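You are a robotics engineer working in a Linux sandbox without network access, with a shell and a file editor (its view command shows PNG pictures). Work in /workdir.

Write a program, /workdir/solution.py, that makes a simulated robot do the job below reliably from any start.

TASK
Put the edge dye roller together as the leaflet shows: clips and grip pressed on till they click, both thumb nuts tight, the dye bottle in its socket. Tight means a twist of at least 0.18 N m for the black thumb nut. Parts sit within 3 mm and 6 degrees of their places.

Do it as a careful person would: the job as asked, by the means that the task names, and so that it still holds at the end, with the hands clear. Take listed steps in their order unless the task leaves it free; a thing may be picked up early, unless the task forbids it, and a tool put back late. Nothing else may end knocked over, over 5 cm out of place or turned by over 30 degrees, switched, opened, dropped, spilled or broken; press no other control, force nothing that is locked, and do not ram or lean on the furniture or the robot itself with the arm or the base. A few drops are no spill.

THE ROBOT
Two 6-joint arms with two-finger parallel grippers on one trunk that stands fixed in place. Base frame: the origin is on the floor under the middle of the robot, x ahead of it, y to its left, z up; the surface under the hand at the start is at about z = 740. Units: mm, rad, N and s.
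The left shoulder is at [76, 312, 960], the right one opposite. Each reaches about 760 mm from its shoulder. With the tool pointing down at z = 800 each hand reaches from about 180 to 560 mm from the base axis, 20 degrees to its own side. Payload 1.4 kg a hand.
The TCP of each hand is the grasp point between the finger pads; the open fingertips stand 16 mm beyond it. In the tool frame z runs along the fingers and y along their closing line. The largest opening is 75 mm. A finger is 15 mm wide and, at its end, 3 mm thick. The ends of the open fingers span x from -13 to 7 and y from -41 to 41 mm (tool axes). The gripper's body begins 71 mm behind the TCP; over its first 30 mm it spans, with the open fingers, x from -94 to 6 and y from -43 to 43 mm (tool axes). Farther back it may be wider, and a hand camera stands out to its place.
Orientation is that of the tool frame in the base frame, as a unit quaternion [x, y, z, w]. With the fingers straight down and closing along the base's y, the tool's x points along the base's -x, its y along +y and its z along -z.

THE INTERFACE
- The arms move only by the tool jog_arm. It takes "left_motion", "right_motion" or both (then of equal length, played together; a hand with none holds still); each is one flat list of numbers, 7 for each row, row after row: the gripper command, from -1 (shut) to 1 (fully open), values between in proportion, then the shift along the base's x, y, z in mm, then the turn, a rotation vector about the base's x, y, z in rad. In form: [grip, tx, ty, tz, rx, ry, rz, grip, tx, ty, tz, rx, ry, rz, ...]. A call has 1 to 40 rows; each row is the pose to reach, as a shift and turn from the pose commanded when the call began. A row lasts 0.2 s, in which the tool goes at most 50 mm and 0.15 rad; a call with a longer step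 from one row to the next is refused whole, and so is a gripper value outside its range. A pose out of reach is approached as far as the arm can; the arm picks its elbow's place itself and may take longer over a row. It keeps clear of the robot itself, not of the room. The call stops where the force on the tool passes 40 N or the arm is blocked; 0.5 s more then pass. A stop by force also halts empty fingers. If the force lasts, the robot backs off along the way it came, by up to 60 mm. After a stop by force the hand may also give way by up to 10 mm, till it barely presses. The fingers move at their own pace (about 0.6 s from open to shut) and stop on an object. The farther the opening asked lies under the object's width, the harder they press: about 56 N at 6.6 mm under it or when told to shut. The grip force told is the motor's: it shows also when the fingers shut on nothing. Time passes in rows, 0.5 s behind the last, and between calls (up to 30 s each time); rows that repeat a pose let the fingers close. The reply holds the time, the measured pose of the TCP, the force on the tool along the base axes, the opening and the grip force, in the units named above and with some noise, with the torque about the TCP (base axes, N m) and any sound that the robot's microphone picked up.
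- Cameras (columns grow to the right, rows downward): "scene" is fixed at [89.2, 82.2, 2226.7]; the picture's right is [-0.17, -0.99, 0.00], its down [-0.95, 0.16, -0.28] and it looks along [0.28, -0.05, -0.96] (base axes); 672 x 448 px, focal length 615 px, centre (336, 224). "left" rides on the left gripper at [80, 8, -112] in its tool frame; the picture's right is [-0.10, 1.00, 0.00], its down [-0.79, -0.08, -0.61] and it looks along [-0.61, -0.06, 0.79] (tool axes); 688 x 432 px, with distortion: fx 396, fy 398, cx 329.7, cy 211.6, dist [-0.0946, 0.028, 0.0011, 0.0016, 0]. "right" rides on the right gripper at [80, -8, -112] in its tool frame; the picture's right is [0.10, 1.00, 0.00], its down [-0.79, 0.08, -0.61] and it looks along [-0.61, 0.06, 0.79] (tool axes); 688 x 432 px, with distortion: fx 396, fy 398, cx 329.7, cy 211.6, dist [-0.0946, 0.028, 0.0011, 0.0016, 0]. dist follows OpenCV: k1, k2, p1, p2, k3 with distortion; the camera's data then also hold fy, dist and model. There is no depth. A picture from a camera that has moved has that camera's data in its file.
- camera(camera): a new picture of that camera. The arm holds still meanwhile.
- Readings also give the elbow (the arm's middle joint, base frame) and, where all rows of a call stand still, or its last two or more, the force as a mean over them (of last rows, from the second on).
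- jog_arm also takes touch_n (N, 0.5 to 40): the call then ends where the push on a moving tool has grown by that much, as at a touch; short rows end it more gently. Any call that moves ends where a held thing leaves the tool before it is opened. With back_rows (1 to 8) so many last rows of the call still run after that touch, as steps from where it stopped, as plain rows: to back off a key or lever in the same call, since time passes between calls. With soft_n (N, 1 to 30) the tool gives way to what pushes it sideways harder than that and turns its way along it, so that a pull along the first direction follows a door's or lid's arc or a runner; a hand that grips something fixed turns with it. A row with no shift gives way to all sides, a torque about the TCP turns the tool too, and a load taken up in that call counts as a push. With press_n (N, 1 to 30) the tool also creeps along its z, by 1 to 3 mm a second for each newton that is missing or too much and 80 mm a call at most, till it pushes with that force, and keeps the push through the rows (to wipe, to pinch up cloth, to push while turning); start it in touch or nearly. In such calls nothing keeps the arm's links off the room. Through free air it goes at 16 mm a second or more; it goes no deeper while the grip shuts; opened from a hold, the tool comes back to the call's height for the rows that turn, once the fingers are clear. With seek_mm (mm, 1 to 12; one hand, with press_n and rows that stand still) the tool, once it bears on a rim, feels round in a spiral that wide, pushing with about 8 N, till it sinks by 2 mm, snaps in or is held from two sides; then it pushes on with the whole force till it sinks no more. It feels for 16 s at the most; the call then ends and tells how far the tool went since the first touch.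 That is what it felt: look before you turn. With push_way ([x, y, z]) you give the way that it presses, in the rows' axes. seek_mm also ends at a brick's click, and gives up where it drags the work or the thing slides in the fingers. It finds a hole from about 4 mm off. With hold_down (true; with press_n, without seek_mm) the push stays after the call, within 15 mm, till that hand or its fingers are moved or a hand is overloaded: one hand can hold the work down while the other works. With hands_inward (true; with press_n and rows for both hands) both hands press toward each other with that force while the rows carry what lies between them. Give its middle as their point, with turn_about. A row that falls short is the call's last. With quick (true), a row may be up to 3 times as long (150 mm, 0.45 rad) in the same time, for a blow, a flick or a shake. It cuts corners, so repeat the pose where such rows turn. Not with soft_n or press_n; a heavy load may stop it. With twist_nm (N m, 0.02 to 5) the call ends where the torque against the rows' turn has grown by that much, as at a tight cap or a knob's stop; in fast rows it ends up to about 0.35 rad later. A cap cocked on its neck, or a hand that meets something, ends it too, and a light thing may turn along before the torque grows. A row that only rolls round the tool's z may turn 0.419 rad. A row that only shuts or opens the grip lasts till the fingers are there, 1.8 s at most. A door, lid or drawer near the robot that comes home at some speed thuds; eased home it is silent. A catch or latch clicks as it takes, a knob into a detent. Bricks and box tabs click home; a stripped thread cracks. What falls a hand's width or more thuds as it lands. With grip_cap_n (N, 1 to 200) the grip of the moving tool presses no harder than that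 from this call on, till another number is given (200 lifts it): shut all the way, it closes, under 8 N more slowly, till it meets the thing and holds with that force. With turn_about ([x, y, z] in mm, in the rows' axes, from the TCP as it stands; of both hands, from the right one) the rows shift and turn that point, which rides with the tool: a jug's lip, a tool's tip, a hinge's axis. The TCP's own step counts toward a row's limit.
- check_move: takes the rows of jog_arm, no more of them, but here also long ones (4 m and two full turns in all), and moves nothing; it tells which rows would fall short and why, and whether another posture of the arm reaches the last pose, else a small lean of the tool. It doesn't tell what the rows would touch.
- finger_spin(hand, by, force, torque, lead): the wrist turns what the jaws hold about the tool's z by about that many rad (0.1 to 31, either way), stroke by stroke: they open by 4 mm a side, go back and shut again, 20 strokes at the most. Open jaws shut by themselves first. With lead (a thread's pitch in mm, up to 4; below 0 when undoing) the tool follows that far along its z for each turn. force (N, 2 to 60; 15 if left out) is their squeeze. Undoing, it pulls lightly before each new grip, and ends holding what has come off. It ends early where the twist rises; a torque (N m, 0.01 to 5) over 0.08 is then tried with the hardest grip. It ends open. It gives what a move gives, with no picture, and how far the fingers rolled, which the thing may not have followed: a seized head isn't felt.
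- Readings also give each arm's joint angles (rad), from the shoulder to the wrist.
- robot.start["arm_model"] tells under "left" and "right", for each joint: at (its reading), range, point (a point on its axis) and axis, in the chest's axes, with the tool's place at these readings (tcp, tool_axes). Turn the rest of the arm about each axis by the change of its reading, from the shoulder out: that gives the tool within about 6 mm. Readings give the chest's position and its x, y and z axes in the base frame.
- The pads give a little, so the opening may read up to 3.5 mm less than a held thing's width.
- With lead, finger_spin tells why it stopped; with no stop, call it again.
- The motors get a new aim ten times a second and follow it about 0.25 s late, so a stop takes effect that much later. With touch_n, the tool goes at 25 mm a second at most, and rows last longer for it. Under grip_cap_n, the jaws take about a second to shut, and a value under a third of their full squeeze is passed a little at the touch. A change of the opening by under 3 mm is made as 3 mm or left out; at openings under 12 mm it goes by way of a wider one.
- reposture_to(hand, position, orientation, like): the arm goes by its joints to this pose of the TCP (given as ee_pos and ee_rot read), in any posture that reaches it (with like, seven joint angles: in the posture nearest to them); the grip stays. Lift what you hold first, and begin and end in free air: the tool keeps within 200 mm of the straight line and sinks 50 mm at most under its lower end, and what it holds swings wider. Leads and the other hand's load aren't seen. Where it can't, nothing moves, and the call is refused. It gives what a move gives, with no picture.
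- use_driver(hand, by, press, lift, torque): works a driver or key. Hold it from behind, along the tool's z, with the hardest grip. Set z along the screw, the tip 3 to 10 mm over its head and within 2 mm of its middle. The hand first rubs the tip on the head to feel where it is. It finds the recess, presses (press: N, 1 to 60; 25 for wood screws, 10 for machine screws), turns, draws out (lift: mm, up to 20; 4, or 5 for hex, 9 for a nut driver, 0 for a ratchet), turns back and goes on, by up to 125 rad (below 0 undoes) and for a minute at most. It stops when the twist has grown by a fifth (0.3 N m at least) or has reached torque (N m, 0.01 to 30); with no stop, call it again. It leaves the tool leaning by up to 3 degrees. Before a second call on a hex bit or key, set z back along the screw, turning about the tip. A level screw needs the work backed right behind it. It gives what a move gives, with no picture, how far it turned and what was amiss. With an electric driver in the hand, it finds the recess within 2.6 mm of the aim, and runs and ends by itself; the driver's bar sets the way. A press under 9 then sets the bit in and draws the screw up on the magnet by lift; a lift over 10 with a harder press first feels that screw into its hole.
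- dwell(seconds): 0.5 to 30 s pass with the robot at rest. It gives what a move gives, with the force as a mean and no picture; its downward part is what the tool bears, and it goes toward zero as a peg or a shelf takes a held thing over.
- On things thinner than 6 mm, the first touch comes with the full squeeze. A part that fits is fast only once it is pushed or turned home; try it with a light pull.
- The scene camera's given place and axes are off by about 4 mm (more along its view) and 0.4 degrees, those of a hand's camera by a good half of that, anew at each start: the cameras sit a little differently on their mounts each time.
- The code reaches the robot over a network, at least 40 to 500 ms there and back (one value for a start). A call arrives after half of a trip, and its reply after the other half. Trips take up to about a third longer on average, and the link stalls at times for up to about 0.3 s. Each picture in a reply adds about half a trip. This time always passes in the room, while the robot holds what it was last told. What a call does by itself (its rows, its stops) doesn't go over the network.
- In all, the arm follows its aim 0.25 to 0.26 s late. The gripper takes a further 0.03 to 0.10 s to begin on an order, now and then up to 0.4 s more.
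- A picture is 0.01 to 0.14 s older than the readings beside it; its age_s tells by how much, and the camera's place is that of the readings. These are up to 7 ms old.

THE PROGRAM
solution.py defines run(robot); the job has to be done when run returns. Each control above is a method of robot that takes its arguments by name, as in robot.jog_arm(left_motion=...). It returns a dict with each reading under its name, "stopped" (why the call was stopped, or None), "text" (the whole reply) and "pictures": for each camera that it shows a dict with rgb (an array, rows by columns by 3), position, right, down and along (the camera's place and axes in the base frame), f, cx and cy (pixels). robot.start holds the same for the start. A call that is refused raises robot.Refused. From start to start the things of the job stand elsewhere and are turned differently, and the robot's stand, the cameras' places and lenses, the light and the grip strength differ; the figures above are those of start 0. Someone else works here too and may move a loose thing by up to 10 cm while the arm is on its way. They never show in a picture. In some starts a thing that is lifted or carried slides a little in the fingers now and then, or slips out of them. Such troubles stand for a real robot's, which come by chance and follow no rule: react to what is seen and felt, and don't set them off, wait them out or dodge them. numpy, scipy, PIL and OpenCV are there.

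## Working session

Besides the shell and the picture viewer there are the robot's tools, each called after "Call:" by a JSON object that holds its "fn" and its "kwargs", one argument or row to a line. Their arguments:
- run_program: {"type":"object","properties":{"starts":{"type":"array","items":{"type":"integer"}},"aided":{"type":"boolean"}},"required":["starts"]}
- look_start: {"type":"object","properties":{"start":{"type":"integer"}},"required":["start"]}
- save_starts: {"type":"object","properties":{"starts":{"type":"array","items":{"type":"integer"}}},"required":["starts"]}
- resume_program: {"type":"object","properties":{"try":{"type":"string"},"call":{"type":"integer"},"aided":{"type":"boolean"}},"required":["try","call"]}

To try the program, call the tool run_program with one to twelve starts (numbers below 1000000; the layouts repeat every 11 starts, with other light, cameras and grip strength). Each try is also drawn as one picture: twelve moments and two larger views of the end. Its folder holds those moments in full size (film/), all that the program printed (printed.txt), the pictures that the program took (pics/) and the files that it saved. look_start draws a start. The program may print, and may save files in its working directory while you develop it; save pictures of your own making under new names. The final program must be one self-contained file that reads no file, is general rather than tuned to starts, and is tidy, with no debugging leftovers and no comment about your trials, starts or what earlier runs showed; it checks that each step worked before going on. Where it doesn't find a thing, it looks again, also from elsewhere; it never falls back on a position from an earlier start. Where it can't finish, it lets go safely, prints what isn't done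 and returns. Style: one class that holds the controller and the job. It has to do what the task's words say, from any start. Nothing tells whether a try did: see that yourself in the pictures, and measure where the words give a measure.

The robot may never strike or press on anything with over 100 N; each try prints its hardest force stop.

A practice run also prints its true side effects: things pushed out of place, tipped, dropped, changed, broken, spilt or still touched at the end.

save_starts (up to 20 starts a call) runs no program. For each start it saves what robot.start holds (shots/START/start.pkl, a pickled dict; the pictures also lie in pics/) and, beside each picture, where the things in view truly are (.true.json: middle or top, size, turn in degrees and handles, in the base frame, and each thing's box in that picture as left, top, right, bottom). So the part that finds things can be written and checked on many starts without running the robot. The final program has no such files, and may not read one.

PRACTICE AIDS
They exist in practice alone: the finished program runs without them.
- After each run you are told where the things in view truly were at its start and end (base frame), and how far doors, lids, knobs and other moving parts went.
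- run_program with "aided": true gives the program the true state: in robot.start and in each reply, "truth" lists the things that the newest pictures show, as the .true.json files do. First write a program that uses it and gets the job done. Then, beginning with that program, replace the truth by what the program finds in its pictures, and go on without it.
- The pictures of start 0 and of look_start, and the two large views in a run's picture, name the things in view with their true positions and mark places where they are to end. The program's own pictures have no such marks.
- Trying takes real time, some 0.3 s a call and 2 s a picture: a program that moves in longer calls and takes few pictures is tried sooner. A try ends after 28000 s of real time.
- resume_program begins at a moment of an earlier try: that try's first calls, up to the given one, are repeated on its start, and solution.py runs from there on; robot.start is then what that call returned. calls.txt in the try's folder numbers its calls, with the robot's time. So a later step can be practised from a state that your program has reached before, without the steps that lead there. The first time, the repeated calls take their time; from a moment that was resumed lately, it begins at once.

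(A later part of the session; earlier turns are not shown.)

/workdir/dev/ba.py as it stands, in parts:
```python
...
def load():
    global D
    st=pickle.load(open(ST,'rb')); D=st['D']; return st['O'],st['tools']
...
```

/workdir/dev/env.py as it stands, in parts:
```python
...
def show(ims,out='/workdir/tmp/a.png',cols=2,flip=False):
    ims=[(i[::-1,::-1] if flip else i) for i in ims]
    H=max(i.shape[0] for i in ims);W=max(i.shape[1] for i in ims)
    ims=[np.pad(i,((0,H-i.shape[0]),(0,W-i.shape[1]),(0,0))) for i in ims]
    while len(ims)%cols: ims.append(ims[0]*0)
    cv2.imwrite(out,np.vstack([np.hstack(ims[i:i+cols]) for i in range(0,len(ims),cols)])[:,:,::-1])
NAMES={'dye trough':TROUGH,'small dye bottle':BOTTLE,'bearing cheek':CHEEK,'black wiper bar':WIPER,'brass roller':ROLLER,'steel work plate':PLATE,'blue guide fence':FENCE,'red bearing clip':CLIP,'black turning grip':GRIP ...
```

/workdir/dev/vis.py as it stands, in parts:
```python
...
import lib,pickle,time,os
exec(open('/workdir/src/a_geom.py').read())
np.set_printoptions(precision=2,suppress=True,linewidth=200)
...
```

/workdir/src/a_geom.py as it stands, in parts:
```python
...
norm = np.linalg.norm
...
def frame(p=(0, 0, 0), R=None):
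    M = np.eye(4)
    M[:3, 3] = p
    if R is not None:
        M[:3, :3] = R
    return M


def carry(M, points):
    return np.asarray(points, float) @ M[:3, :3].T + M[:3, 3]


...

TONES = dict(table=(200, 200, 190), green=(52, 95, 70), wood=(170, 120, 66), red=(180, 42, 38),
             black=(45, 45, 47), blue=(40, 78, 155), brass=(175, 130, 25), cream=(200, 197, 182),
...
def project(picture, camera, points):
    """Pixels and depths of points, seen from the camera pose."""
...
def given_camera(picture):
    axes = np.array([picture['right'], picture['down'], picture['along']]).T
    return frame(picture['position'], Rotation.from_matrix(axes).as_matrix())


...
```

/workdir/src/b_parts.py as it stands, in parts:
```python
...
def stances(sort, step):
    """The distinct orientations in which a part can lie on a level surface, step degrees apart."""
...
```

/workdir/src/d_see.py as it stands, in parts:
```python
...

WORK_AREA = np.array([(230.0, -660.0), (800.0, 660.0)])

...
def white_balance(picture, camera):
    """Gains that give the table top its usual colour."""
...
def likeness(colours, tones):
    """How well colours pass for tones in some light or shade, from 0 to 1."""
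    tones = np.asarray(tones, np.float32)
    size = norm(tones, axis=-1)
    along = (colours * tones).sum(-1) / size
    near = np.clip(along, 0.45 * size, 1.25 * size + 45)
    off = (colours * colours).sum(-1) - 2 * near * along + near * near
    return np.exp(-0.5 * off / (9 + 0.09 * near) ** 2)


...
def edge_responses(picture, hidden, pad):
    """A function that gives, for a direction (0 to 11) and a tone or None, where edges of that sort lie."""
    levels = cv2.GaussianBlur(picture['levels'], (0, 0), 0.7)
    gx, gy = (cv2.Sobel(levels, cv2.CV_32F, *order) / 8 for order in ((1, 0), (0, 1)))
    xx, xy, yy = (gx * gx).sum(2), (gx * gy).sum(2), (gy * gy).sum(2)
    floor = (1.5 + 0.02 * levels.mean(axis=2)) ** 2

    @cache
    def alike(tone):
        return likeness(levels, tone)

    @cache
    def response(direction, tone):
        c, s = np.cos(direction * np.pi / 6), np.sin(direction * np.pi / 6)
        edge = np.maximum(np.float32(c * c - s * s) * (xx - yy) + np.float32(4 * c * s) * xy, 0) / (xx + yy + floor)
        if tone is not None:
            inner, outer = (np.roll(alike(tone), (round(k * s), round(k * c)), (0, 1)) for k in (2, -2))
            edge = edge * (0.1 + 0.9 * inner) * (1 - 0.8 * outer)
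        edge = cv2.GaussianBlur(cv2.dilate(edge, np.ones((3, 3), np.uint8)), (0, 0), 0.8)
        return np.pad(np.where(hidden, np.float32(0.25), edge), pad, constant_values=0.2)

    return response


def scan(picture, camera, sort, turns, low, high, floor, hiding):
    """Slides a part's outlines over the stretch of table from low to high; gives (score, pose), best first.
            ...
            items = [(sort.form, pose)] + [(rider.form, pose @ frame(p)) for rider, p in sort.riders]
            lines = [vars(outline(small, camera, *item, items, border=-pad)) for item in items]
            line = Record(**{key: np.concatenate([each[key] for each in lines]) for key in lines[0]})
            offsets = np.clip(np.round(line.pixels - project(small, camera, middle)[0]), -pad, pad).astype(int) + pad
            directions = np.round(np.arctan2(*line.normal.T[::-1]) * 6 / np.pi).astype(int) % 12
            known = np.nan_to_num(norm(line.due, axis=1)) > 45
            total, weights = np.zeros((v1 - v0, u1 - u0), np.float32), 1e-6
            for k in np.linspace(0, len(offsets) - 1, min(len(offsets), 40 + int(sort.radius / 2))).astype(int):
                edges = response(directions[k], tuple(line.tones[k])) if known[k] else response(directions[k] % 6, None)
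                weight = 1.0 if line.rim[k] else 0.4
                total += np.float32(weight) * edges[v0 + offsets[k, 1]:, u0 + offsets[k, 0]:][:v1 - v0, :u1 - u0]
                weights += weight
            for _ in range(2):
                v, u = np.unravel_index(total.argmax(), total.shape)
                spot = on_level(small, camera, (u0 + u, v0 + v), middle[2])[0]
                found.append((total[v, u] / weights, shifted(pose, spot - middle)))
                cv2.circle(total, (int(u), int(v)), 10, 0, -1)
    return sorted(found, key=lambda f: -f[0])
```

View /workdir/tmp/a.png

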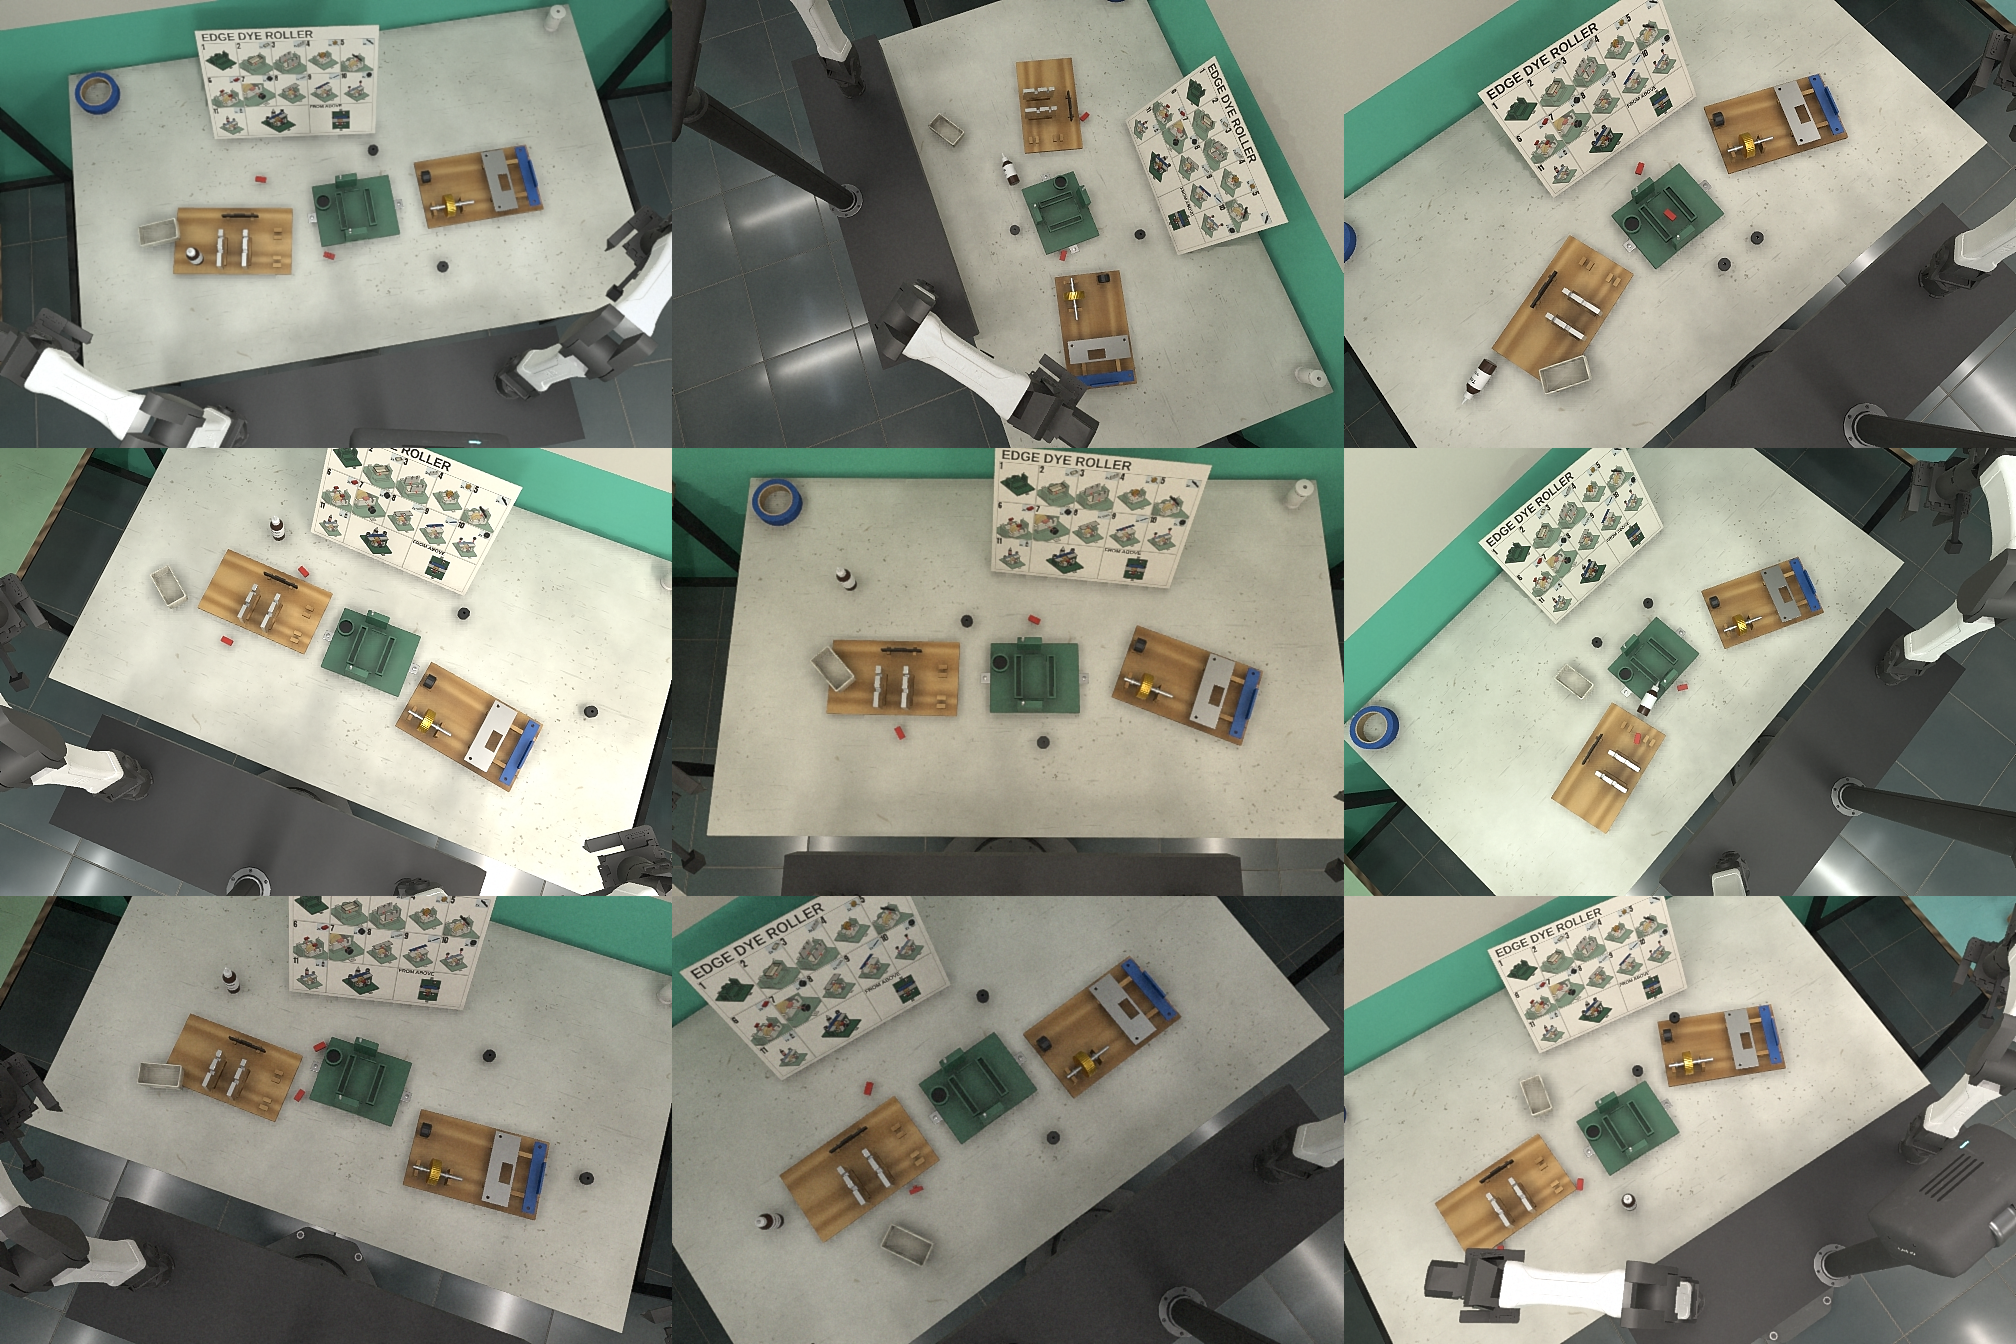

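```bash
cd /workdir; python3 - <<'E'
def sub(f,a,b,n=1):
    s=open(f).read(); assert s.count(a)>=1,(f,a); open(f,'w').write(s.replace(a,b))
sub('src/d_see.py','(230.0, -660.0), (800.0, 660.0)','(220.0, -700.0), (800.0, 700.0)')
sub('src/d_see.py','''    @cache
    def response(direction, tone):
        c, s = np.cos(direction * np.pi / 6), np.sin(direction * np.pi / 6)
        edge = np.maximum(np.float32(c * c - s * s) * (xx - yy) + np.float32(4 * c * s) * xy, 0) / (xx + yy + floor)
        if tone is not None:
            inner, outer = (np.roll(alike(tone), (round(k * s), round(k * c)), (0, 1)) for k in (2, -2))
            edge = edge * (0.1 + 0.9 * inner) * (1 - 0.8 * outer)
        edge = cv2.GaussianBlur(cv2.dilate(edge, np.ones((3, 3), np.uint8)), (0, 0), 0.8)
        return np.pad(np.where(hidden, np.float32(0.25), edge), pad, constant_values=0.2)
''','''    def widened(edge):
        return cv2.GaussianBlur(cv2.dilate(edge, np.ones((3, 3), np.uint8)), (0, 0), 0.8)

    @cache
    def response(direction, tone):
        c, s = np.cos(direction * np.pi / 6), np.sin(direction * np.pi / 6)
        edge = (np.float32(c * c - s * s) * (xx - yy) + np.float32(4 * c * s) * xy) / (xx + yy + floor)
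        if tone is None:
            edge = widened(np.maximum(edge, 0)) * (1 - widened(np.maximum(-edge, 0)))
        else:
            inner, outer = (np.roll(alike(tone), (round(k * s), round(k * c)), (0, 1)) for k in (2, -2))
            edge = widened(np.maximum(edge, 0) * (0.1 + 0.9 * inner) * (1 - 0.8 * outer))
        return np.pad(np.where(hidden, np.float32(0.25), edge), pad, constant_values=0.2)
''')
E
cat > tmp/sc.py <<'E'
exec(open('/workdir/dev/env.py').read())
for st in map(int,sys.argv[1:]):
    p=pickle.load(open(f'runs/010_start{st}/scene.pkl','rb'))[0]; cam=given_camera(p)
    g=white_balance(p,cam); p['levels']=p['rgb']*g
    T=json.load(open(f'/workdir/shots/{st}/pics/000_scene.true.json'))['things']; o=f'{st} f{p["f"]:.0f} '; t0=time.time(); items=[]
    for sort in FIXTURES+LOOSE:
        big=sort in FIXTURES
        turns=stances(sort,6 if big else 15 if sort.radius>30 else 30)
        if sort is CLIP or sort is NUT: turns=turns[:6 if sort is CLIP else 1]
        F=scan(p,cam,sort,turns,*WORK_AREA,TABLE,items if sort in LOOSE else []); K=[]
        for sc,M in F:
            c=carry(M,sort.middle)
            if all(norm((c-k[1])[:2])>max(25,sort.radius*.6) for k in K): K.append((sc,c,M))
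            if len(K)>11: break
        if big: items+=[(r.form,K[0][2]@frame(q)) for r,q in sort.riders]
        tr=[np.array(x['centre']) for x in T if NAMES.get(x['name']) is sort] if sort is not BASE else [K[0][1]]; hit=[]
        for x in tr:
            d=[norm((k[1]-x)[:2]) for k in K]; i=int(np.argmin(d)); hit.append(f'#{i}:{K[i][0]:.2f}' if d[i]<30 else 'MISS')
        fp=[k for k in K if all(norm((k[1]-x)[:2])>30 for x in tr)]
        o+=f' | {sort.name[:6]} {",".join(hit)} fp{fp[0][0]:.2f}@{fp[0][1][0]:.0f}'
    print(o,round(time.time()-t0,1),flush=True)
E
(timeout 250 python3 tmp/sc.py 0 1 2 3 4 > tmp/o1.txt 2>&1 & timeout 250 python3 tmp/sc.py 5 6 7 8 9 10 > tmp/o2.txt 2>&1; wait); cat tmp/o1.txt tmp/o2.txt
```

```text
0 f615  | base #0:0.57 fp0.44@483 | parts  #0:0.54 fp0.41@548 | roller #0:0.52 fp0.34@503 | bottle #0:0.55 fp0.38@565 | trough #4:0.62 fp0.70@441 | nut #0:0.92,#1:0.91 fp0.59@494 | clip #6:0.26,#0:0.27 fp0.27@599 3.5
1 f423  | base #0:0.60 fp0.45@236 | parts   fp0.46@570 | roller #0:0.53 fp0.38@573 | bottle #0:0.58 fp0.48@387 | trough MISS fp0.68@534 | nut #1:0.82,#0:0.86 fp0.67@516 | clip MISS,#0:0.51 fp0.26@509 3.6
2 f543  | base #0:0.59 fp0.45@494 | parts  #0:0.56 fp0.45@557 | roller #0:0.51 fp0.37@529 | bottle #0:0.57 fp0.47@569 | trough #4:0.63 fp0.71@508 | nut #1:0.83,#0:0.88 fp0.61@574 | clip #0:0.54,#1:0.33 fp0.28@460 3.4
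3 f513  | base #0:0.59 fp0.43@413 | parts   fp0.48@551 | roller #0:0.50 fp0.38@549 | bottle #0:0.50 fp0.42@308 | trough #7:0.59 fp0.72@495 | nut #1:0.87,#0:0.89 fp0.57@745 | clip #1:0.51,#0:0.52 fp0.28@398 3.4
4 f347  | base #0:0.51 fp0.39@799 | parts  #0:0.42 fp0.39@552 | roller #0:0.50 fp0.37@495 | bottle #1:0.53 fp0.56@397 | trough #5:0.61 fp0.65@500 | nut #0:0.75,#1:0.73 fp0.64@562 | clip #0:0.58,#1:0.37 fp0.26@386 3.7
5 f535  | base #0:0.59 fp0.42@529 | parts  #0:0.52 fp0.42@541 | roller #0:0.52 fp0.37@537 | bottle #0:0.50 fp0.42@560 | trough #3:0.65 fp0.74@503 | nut #1:0.85,#0:0.87 fp0.60@775 | clip #0:0.41,#1:0.39 fp0.28@505 3.4
6 f429  | base #0:0.53 fp0.43@403 | parts  #0:0.52 fp0.41@542 | roller #0:0.55 fp0.35@416 | bottle #0:0.64 fp0.50@455 | trough MISS fp0.68@526 | nut #1:0.86,#0:0.87 fp0.62@563 | clip MISS,#10:0.25 fp0.27@368 3.5
7 f520  | base #0:0.55 fp0.48@499 | parts  #0:0.48 fp0.40@581 | roller #0:0.52 fp0.37@517 | bottle #0:0.50 fp0.38@718 | trough #0:0.67 fp0.67@451 | nut #1:0.86,#0:0.89 fp0.57@721 | clip #1:0.33,#0:0.42 fp0.29@466 3.4
8 f466  | base #0:0.55 fp0.44@447 | parts  #0:0.53 fp0.41@424 | roller #0:0.57 fp0.36@481 | bottle #0:0.51 fp0.46@552 | trough #0:0.81 fp0.71@488 | nut #0:0.84,#1:0.72 fp0.56@683 | clip #5:0.26,#0:0.41 fp0.26@426 3.4
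9 f550  | base #0:0.56 fp0.43@507 | parts  #0:0.52 fp0.45@534 | roller #0:0.53 fp0.40@539 | bottle #1:0.50 fp0.50@557 | trough #0:0.71 fp0.71@496 | nut #0:0.90,#1:0.89 fp0.58@554 | clip MISS,#0:0.42 fp0.27@410 3.4
10 f615  | base #0:0.60 fp0.46@463 | parts  #0:0.51 fp0.43@516 | roller #0:0.53 fp0.36@486 | bottle #0:0.56 fp0.46@501 | trough MISS fp0.70@443 | nut #1:0.78,#0:0.86 fp0.67@318 | clip MISS,MISS fp0.27@636 3.4
```

```bash
cd /workdir; cat > tmp/v1.py <<'E'
exec(open('/workdir/dev/env.py').read())
ims=[]
for st in range(11):
    p=pickle.load(open(f'runs/010_start{st}/scene.pkl','rb'))[0]; cam=given_camera(p); g=white_balance(p,cam); L=p['rgb']*g
    T=json.load(open(f'/workdir/shots/{st}/pics/000_scene.true.json'))['things']
    for x in T:
        if 'clip' in x['name'] or 'trough' in x['name']:
            u,v=project(p,cam,np.array(x['centre']))[0].astype(int); c=L[v-20:v+20,u-20:u+20]
            if 'clip' in x['name']:
                r=(c[...,0]-c[...,1]*1.5).ravel(); k=np.argsort(-r)[:8]; print(st,c.reshape(-1,3)[k].mean(0).round(),end='; ')
            ims.append(cv2.resize(np.clip(c,0,255).astype(np.uint8),None,fx=4,fy=4,interpolation=cv2.INTER_CUBIC))
show(ims,cols=9)
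E
timeout 100 python3 tmp/v1.py
```

```text
0 [161.  71.  66.]; 0 [172.  63.  56.]; 1 [187.  81.  75.]; 1 [167.  58.  51.]; 2 [170.  61.  54.]; 2 [172.  66.  61.]; 3 [167.  59.  52.]; 3 [169.  58.  52.]; 4 [156.  58.  48.]; 4 [147.  59.  48.]; 5 [182.  67.  61.]; 5 [170.  61.  54.]; 6 [175.  83.  78.]; 6 [193.  86.  80.]; 7 [178.  65.  60.]; 7 [172.  60.  50.]; 8 [173.  76.  72.]; 8 [164.  61.  54.]; 9 [173.  67.  64.]; 9 [177.  56.  49.]; 10 [158.  74.  69.]; 10 [183.  77.  71.]; 
```

```bash
cd /workdir; python3 - <<'E'
def sub(f,a,b,n=1):
    s=open(f).read(); assert s.count(a)>=1,(f,a); open(f,'w').write(s.replace(a,b))
sub('src/a_geom.py','red=(180, 42, 38)','red=(175, 48, 43)')
sub('src/d_see.py','''    """How well colours pass for tones in some light or shade, from 0 to 1."""
    tones = np.asarray(tones, np.float32)
    size = norm(tones, axis=-1)
''','''    """How well colours pass for tones in some light, shade or gloss, from 0 to 1."""
    tones = np.asarray(tones, np.float32)
    size = norm(tones, axis=-1)
    gloss = colours.min(axis=-1) - tones.min(axis=-1) * colours.max(axis=-1) / tones.max(axis=-1)
    colours = colours - np.clip(gloss, 0, 30)[..., None]
''')
sub('src/d_see.py','''    def response(direction, tone):''','''    def response(direction, tone, stands_out):''')
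sub('src/d_see.py','''        if tone is None:
            edge = widened(np.maximum(edge, 0)) * (1 - widened(np.maximum(-edge, 0)))
        else:
            inner, outer = (np.roll(alike(tone), (round(k * s), round(k * c)), (0, 1)) for k in (2, -2))
            edge = widened(np.maximum(edge, 0) * (0.1 + 0.9 * inner) * (1 - 0.8 * outer))
        return np.pad(np.where(hidden, np.float32(0.25), edge), pad, constant_values=0.2)
''','''        inner, outer = (np.roll(alike(tone), (round(k * s), round(k * c)), (0, 1)) if tone else 1 for k in (2, -2))
        if stands_out:
            edge = widened((0.25 + 0.75 * np.maximum(edge, 0)) * (0.05 + 0.95 * inner) * (1 - 0.85 * outer))
        else:
            edge = widened(np.maximum(edge, 0) * (0.05 + 0.95 * inner)) * (1 - widened(np.maximum(-edge, 0)))
        return np.pad(np.where(hidden, np.float32(0.12), edge), pad, constant_values=0.12)
''')
sub('src/d_see.py','''                edges = response(directions[k], tuple(line.tones[k])) if known[k] else response(directions[k] % 6, None)
''','''                tone = () if np.isnan(line.tones[k, 0]) else tuple(line.tones[k])
                edges = response(directions[k] % (12 if tone else 6), tone, known[k])
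''')
sub('src/d_see.py','for a direction (0 to 11) and a tone or None, where','for a direction (0 to 11) and the tone on the inner side, where')
E
(timeout 250 python3 tmp/sc.py 0 1 2 3 4 > tmp/o1.txt 2>&1 & timeout 250 python3 tmp/sc.py 5 6 7 8 9 10 > tmp/o2.txt 2>&1; wait); cat tmp/o1.txt tmp/o2.txt
```

```text
0 f615  | base #0:0.53 fp0.27@780 | parts  #0:0.52 fp0.35@550 | roller #0:0.56 fp0.32@517 | bottle #0:0.53 fp0.38@357 | trough #0:0.60 fp0.55@793 | nut #0:0.92,#1:0.91 fp0.54@352 | clip #1:0.54,#0:0.57 fp0.18@557 4.1
1 f423  | base #0:0.58 fp0.26@246 | parts   fp0.47@570 | roller #0:0.57 fp0.35@573 | bottle #0:0.58 fp0.42@387 | trough #1:0.58 fp0.58@872 | nut #1:0.82,#0:0.86 fp0.66@516 | clip #1:0.70,#0:0.77 fp0.21@491 4.4
2 f543  | base #0:0.54 fp0.29@516 | parts  #0:0.55 fp0.41@557 | roller #0:0.54 fp0.33@526 | bottle #0:0.58 fp0.41@366 | trough #0:0.62 fp0.60@90 | nut #1:0.83,#0:0.88 fp0.60@574 | clip #0:0.82,#1:0.65 fp0.26@867 4.1
3 f513  | base #0:0.55 fp0.23@404 | parts   fp0.48@551 | roller #0:0.55 fp0.34@553 | bottle #0:0.49 fp0.33@804 | trough #0:0.59 fp0.56@859 | nut #1:0.87,#0:0.90 fp0.56@291 | clip #1:0.81,#0:0.84 fp0.17@466 4.2
4 f347  | base #0:0.49 fp0.28@796 | parts  #0:0.43 fp0.40@420 | roller #0:0.54 fp0.35@495 | bottle #1:0.50 fp0.50@397 | trough #1:0.59 fp0.62@903 | nut #0:0.74,#1:0.72 fp0.63@562 | clip #0:0.73,#1:0.63 fp0.29@916 4.9
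5 f535  | base #0:0.55 fp0.27@698 | parts  #0:0.52 fp0.34@529 | roller #0:0.55 fp0.36@538 | bottle #0:0.47 fp0.37@654 | trough #0:0.61 fp0.55@503 | nut #1:0.85,#0:0.87 fp0.54@776 | clip #0:0.79,#1:0.75 fp0.17@522 3.9
6 f429  | base #0:0.49 fp0.28@536 | parts  #0:0.53 fp0.37@430 | roller #0:0.58 fp0.34@430 | bottle #0:0.63 fp0.48@453 | trough #1:0.56 fp0.58@834 | nut #1:0.86,#0:0.87 fp0.62@563 | clip #0:0.64,#1:0.59 fp0.18@427 4.3
7 f520  | base #0:0.53 fp0.29@583 | parts  #0:0.49 fp0.36@497 | roller #0:0.56 fp0.34@517 | bottle #0:0.46 fp0.33@715 | trough #0:0.65 fp0.57@778 | nut #1:0.86,#0:0.89 fp0.56@294 | clip #1:0.65,#0:0.73 fp0.19@522 4.1
8 f466  | base #0:0.52 fp0.31@800 | parts  #0:0.53 fp0.40@433 | roller #0:0.61 fp0.34@481 | bottle #0:0.49 fp0.36@316 | trough #0:0.79 fp0.57@832 | nut #0:0.84,#1:0.70 fp0.53@311 | clip #1:0.64,#0:0.74 fp0.17@444 4.2
9 f550  | base #0:0.53 fp0.30@416 | parts  #0:0.53 fp0.37@482 | roller #0:0.56 fp0.40@539 | bottle #0:0.46 fp0.44@348 | trough #0:0.71 fp0.60@556 | nut #0:0.91,#1:0.90 fp0.54@554 | clip #1:0.52,#0:0.72 fp0.19@546 4.1
10 f615  | base #0:0.57 fp0.29@572 | parts  #0:0.51 fp0.40@516 | roller #0:0.56 fp0.34@488 | bottle #0:0.55 fp0.39@573 | trough #3:0.55 fp0.57@764 | nut #1:0.77,#0:0.87 fp0.63@317 | clip #1:0.28,#0:0.67 fp0.23@891 4.2
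```

View /workdir/tmp/a.png

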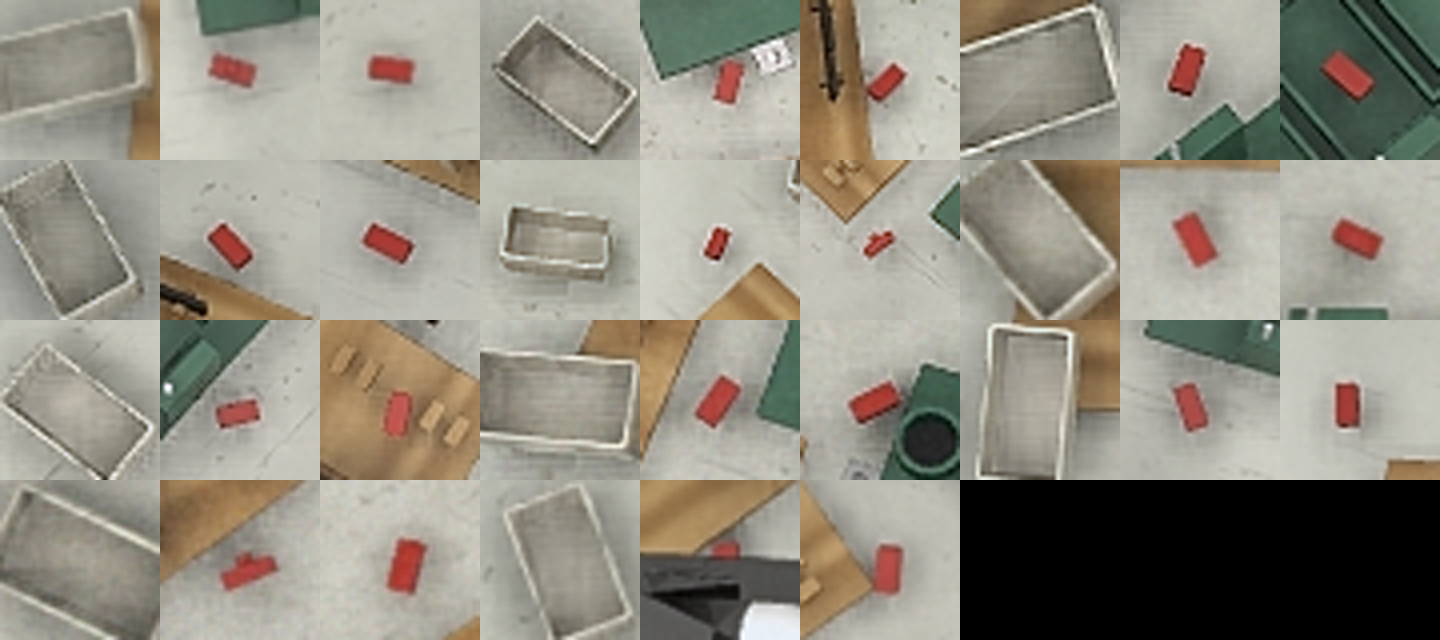

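```bash
cd /workdir; df -h . | tail -1; cat runs/010_start0/calls.txt; ls runs/010_start0 runs/010_start0/pics; grep -h -i -m3 -B1 -A3 "reach" runs/00[89]*/calls.txt | cut -c1-600 | head -20; python3 - <<'E'
import pickle
mv=pickle.load(open('runs/009_start4/mv.pkl','rb'))
print(mv[3][2]['text'])
import glob
for f in glob.glob('runs/00[89]*/mv.pkl'):
    for m in pickle.load(open(f,'rb')):
        t=m[2]['text']
        if 'reach' in t or m[2]['stopped']: print(f,repr(m[2]['stopped']),[l for l in t.split('\n') if not l.startswith(('left_','right_','chest','clock'))])
E
```

```text
/dev/vda        252G  1.8G   80G   3% /
1 3.0 s jog_arm
2 7.9 s jog_arm
3 8.0 s camera
runs/010_start0:
calls.txt
film
film.png
pics
printed.txt
scene.pkl
solution.py

runs/010_start0/pics:
000_left.json
000_left.png
000_right.json
000_right.png
000_scene.json
000_scene.png
004_scene.json
004_scene.png
clock: 18.2
left_ee_pos: [420.7, 50.8, 851.1]
left_ee_rot: [0.816, 0.578, 0.0, 0.003]
left_wrist_force: [0.4, 0.3, 0.9]
left_ft_torque: [0.04, 0.02, 0.0]
left_gripper_width: 75.0
left_gripper_force: 0.1
left_joint angles: [0.698, 0.777, 0.0, 1.262, 1.098, 1.571, -1.211]
left_elbow: [217.0, 168.0, 1147.9]
right_ee_pos: [320.2, -61.3, 939.6]
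right_ee_rot: [-0.351, 0.856, 0.146, 0.35]
right_wrist_force: [1.3, 1.9, -0.9]
right_ft_torque: [0.01, 0.03, -0.04]
right_gripper_width: 75.0
right_gripper_force: 0.1
right_joint angles: [0.728, -0.168, 0.0, 2.297, 0.234, 1.532, -0.033]
right_elbow: [41.9, -316.1, 1220.1]
left joints allow a turn about the tool's z of: [0.698, -3.316]
chest position: [-0.0, 0.1, 960.1]
chest axes: [[1.0, 0.0, 0.0], [0.0, 1.0, 0.0], [0.0, 0.0, 1.0]]
runs/008_start15/mv.pkl "stopped in row 2 (left hand): the force on the tool changed by as much as was asked; the commanded pose now lies on the row's line, as far along as the tool got" ["left joints allow a turn about the tool's z of: [1.396, -2.618]", "stopped in row 2 (left hand): the force on the tool changed by as much as was asked; the commanded pose now lies on the row's line, as far along as the tool got"]
runs/008_start4/mv.pkl "stopped in row 3 (left hand): the force on the tool changed by as much as was asked; the commanded pose now lies on the row's line, as far along as the tool got" ["left joints allow a turn about the tool's z of: [1.396, -2.618]", "stopped in row 3 (left hand): the force on the tool changed by as much as was asked; the commanded pose now lies on the row's line, as far along as the tool got"]
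```

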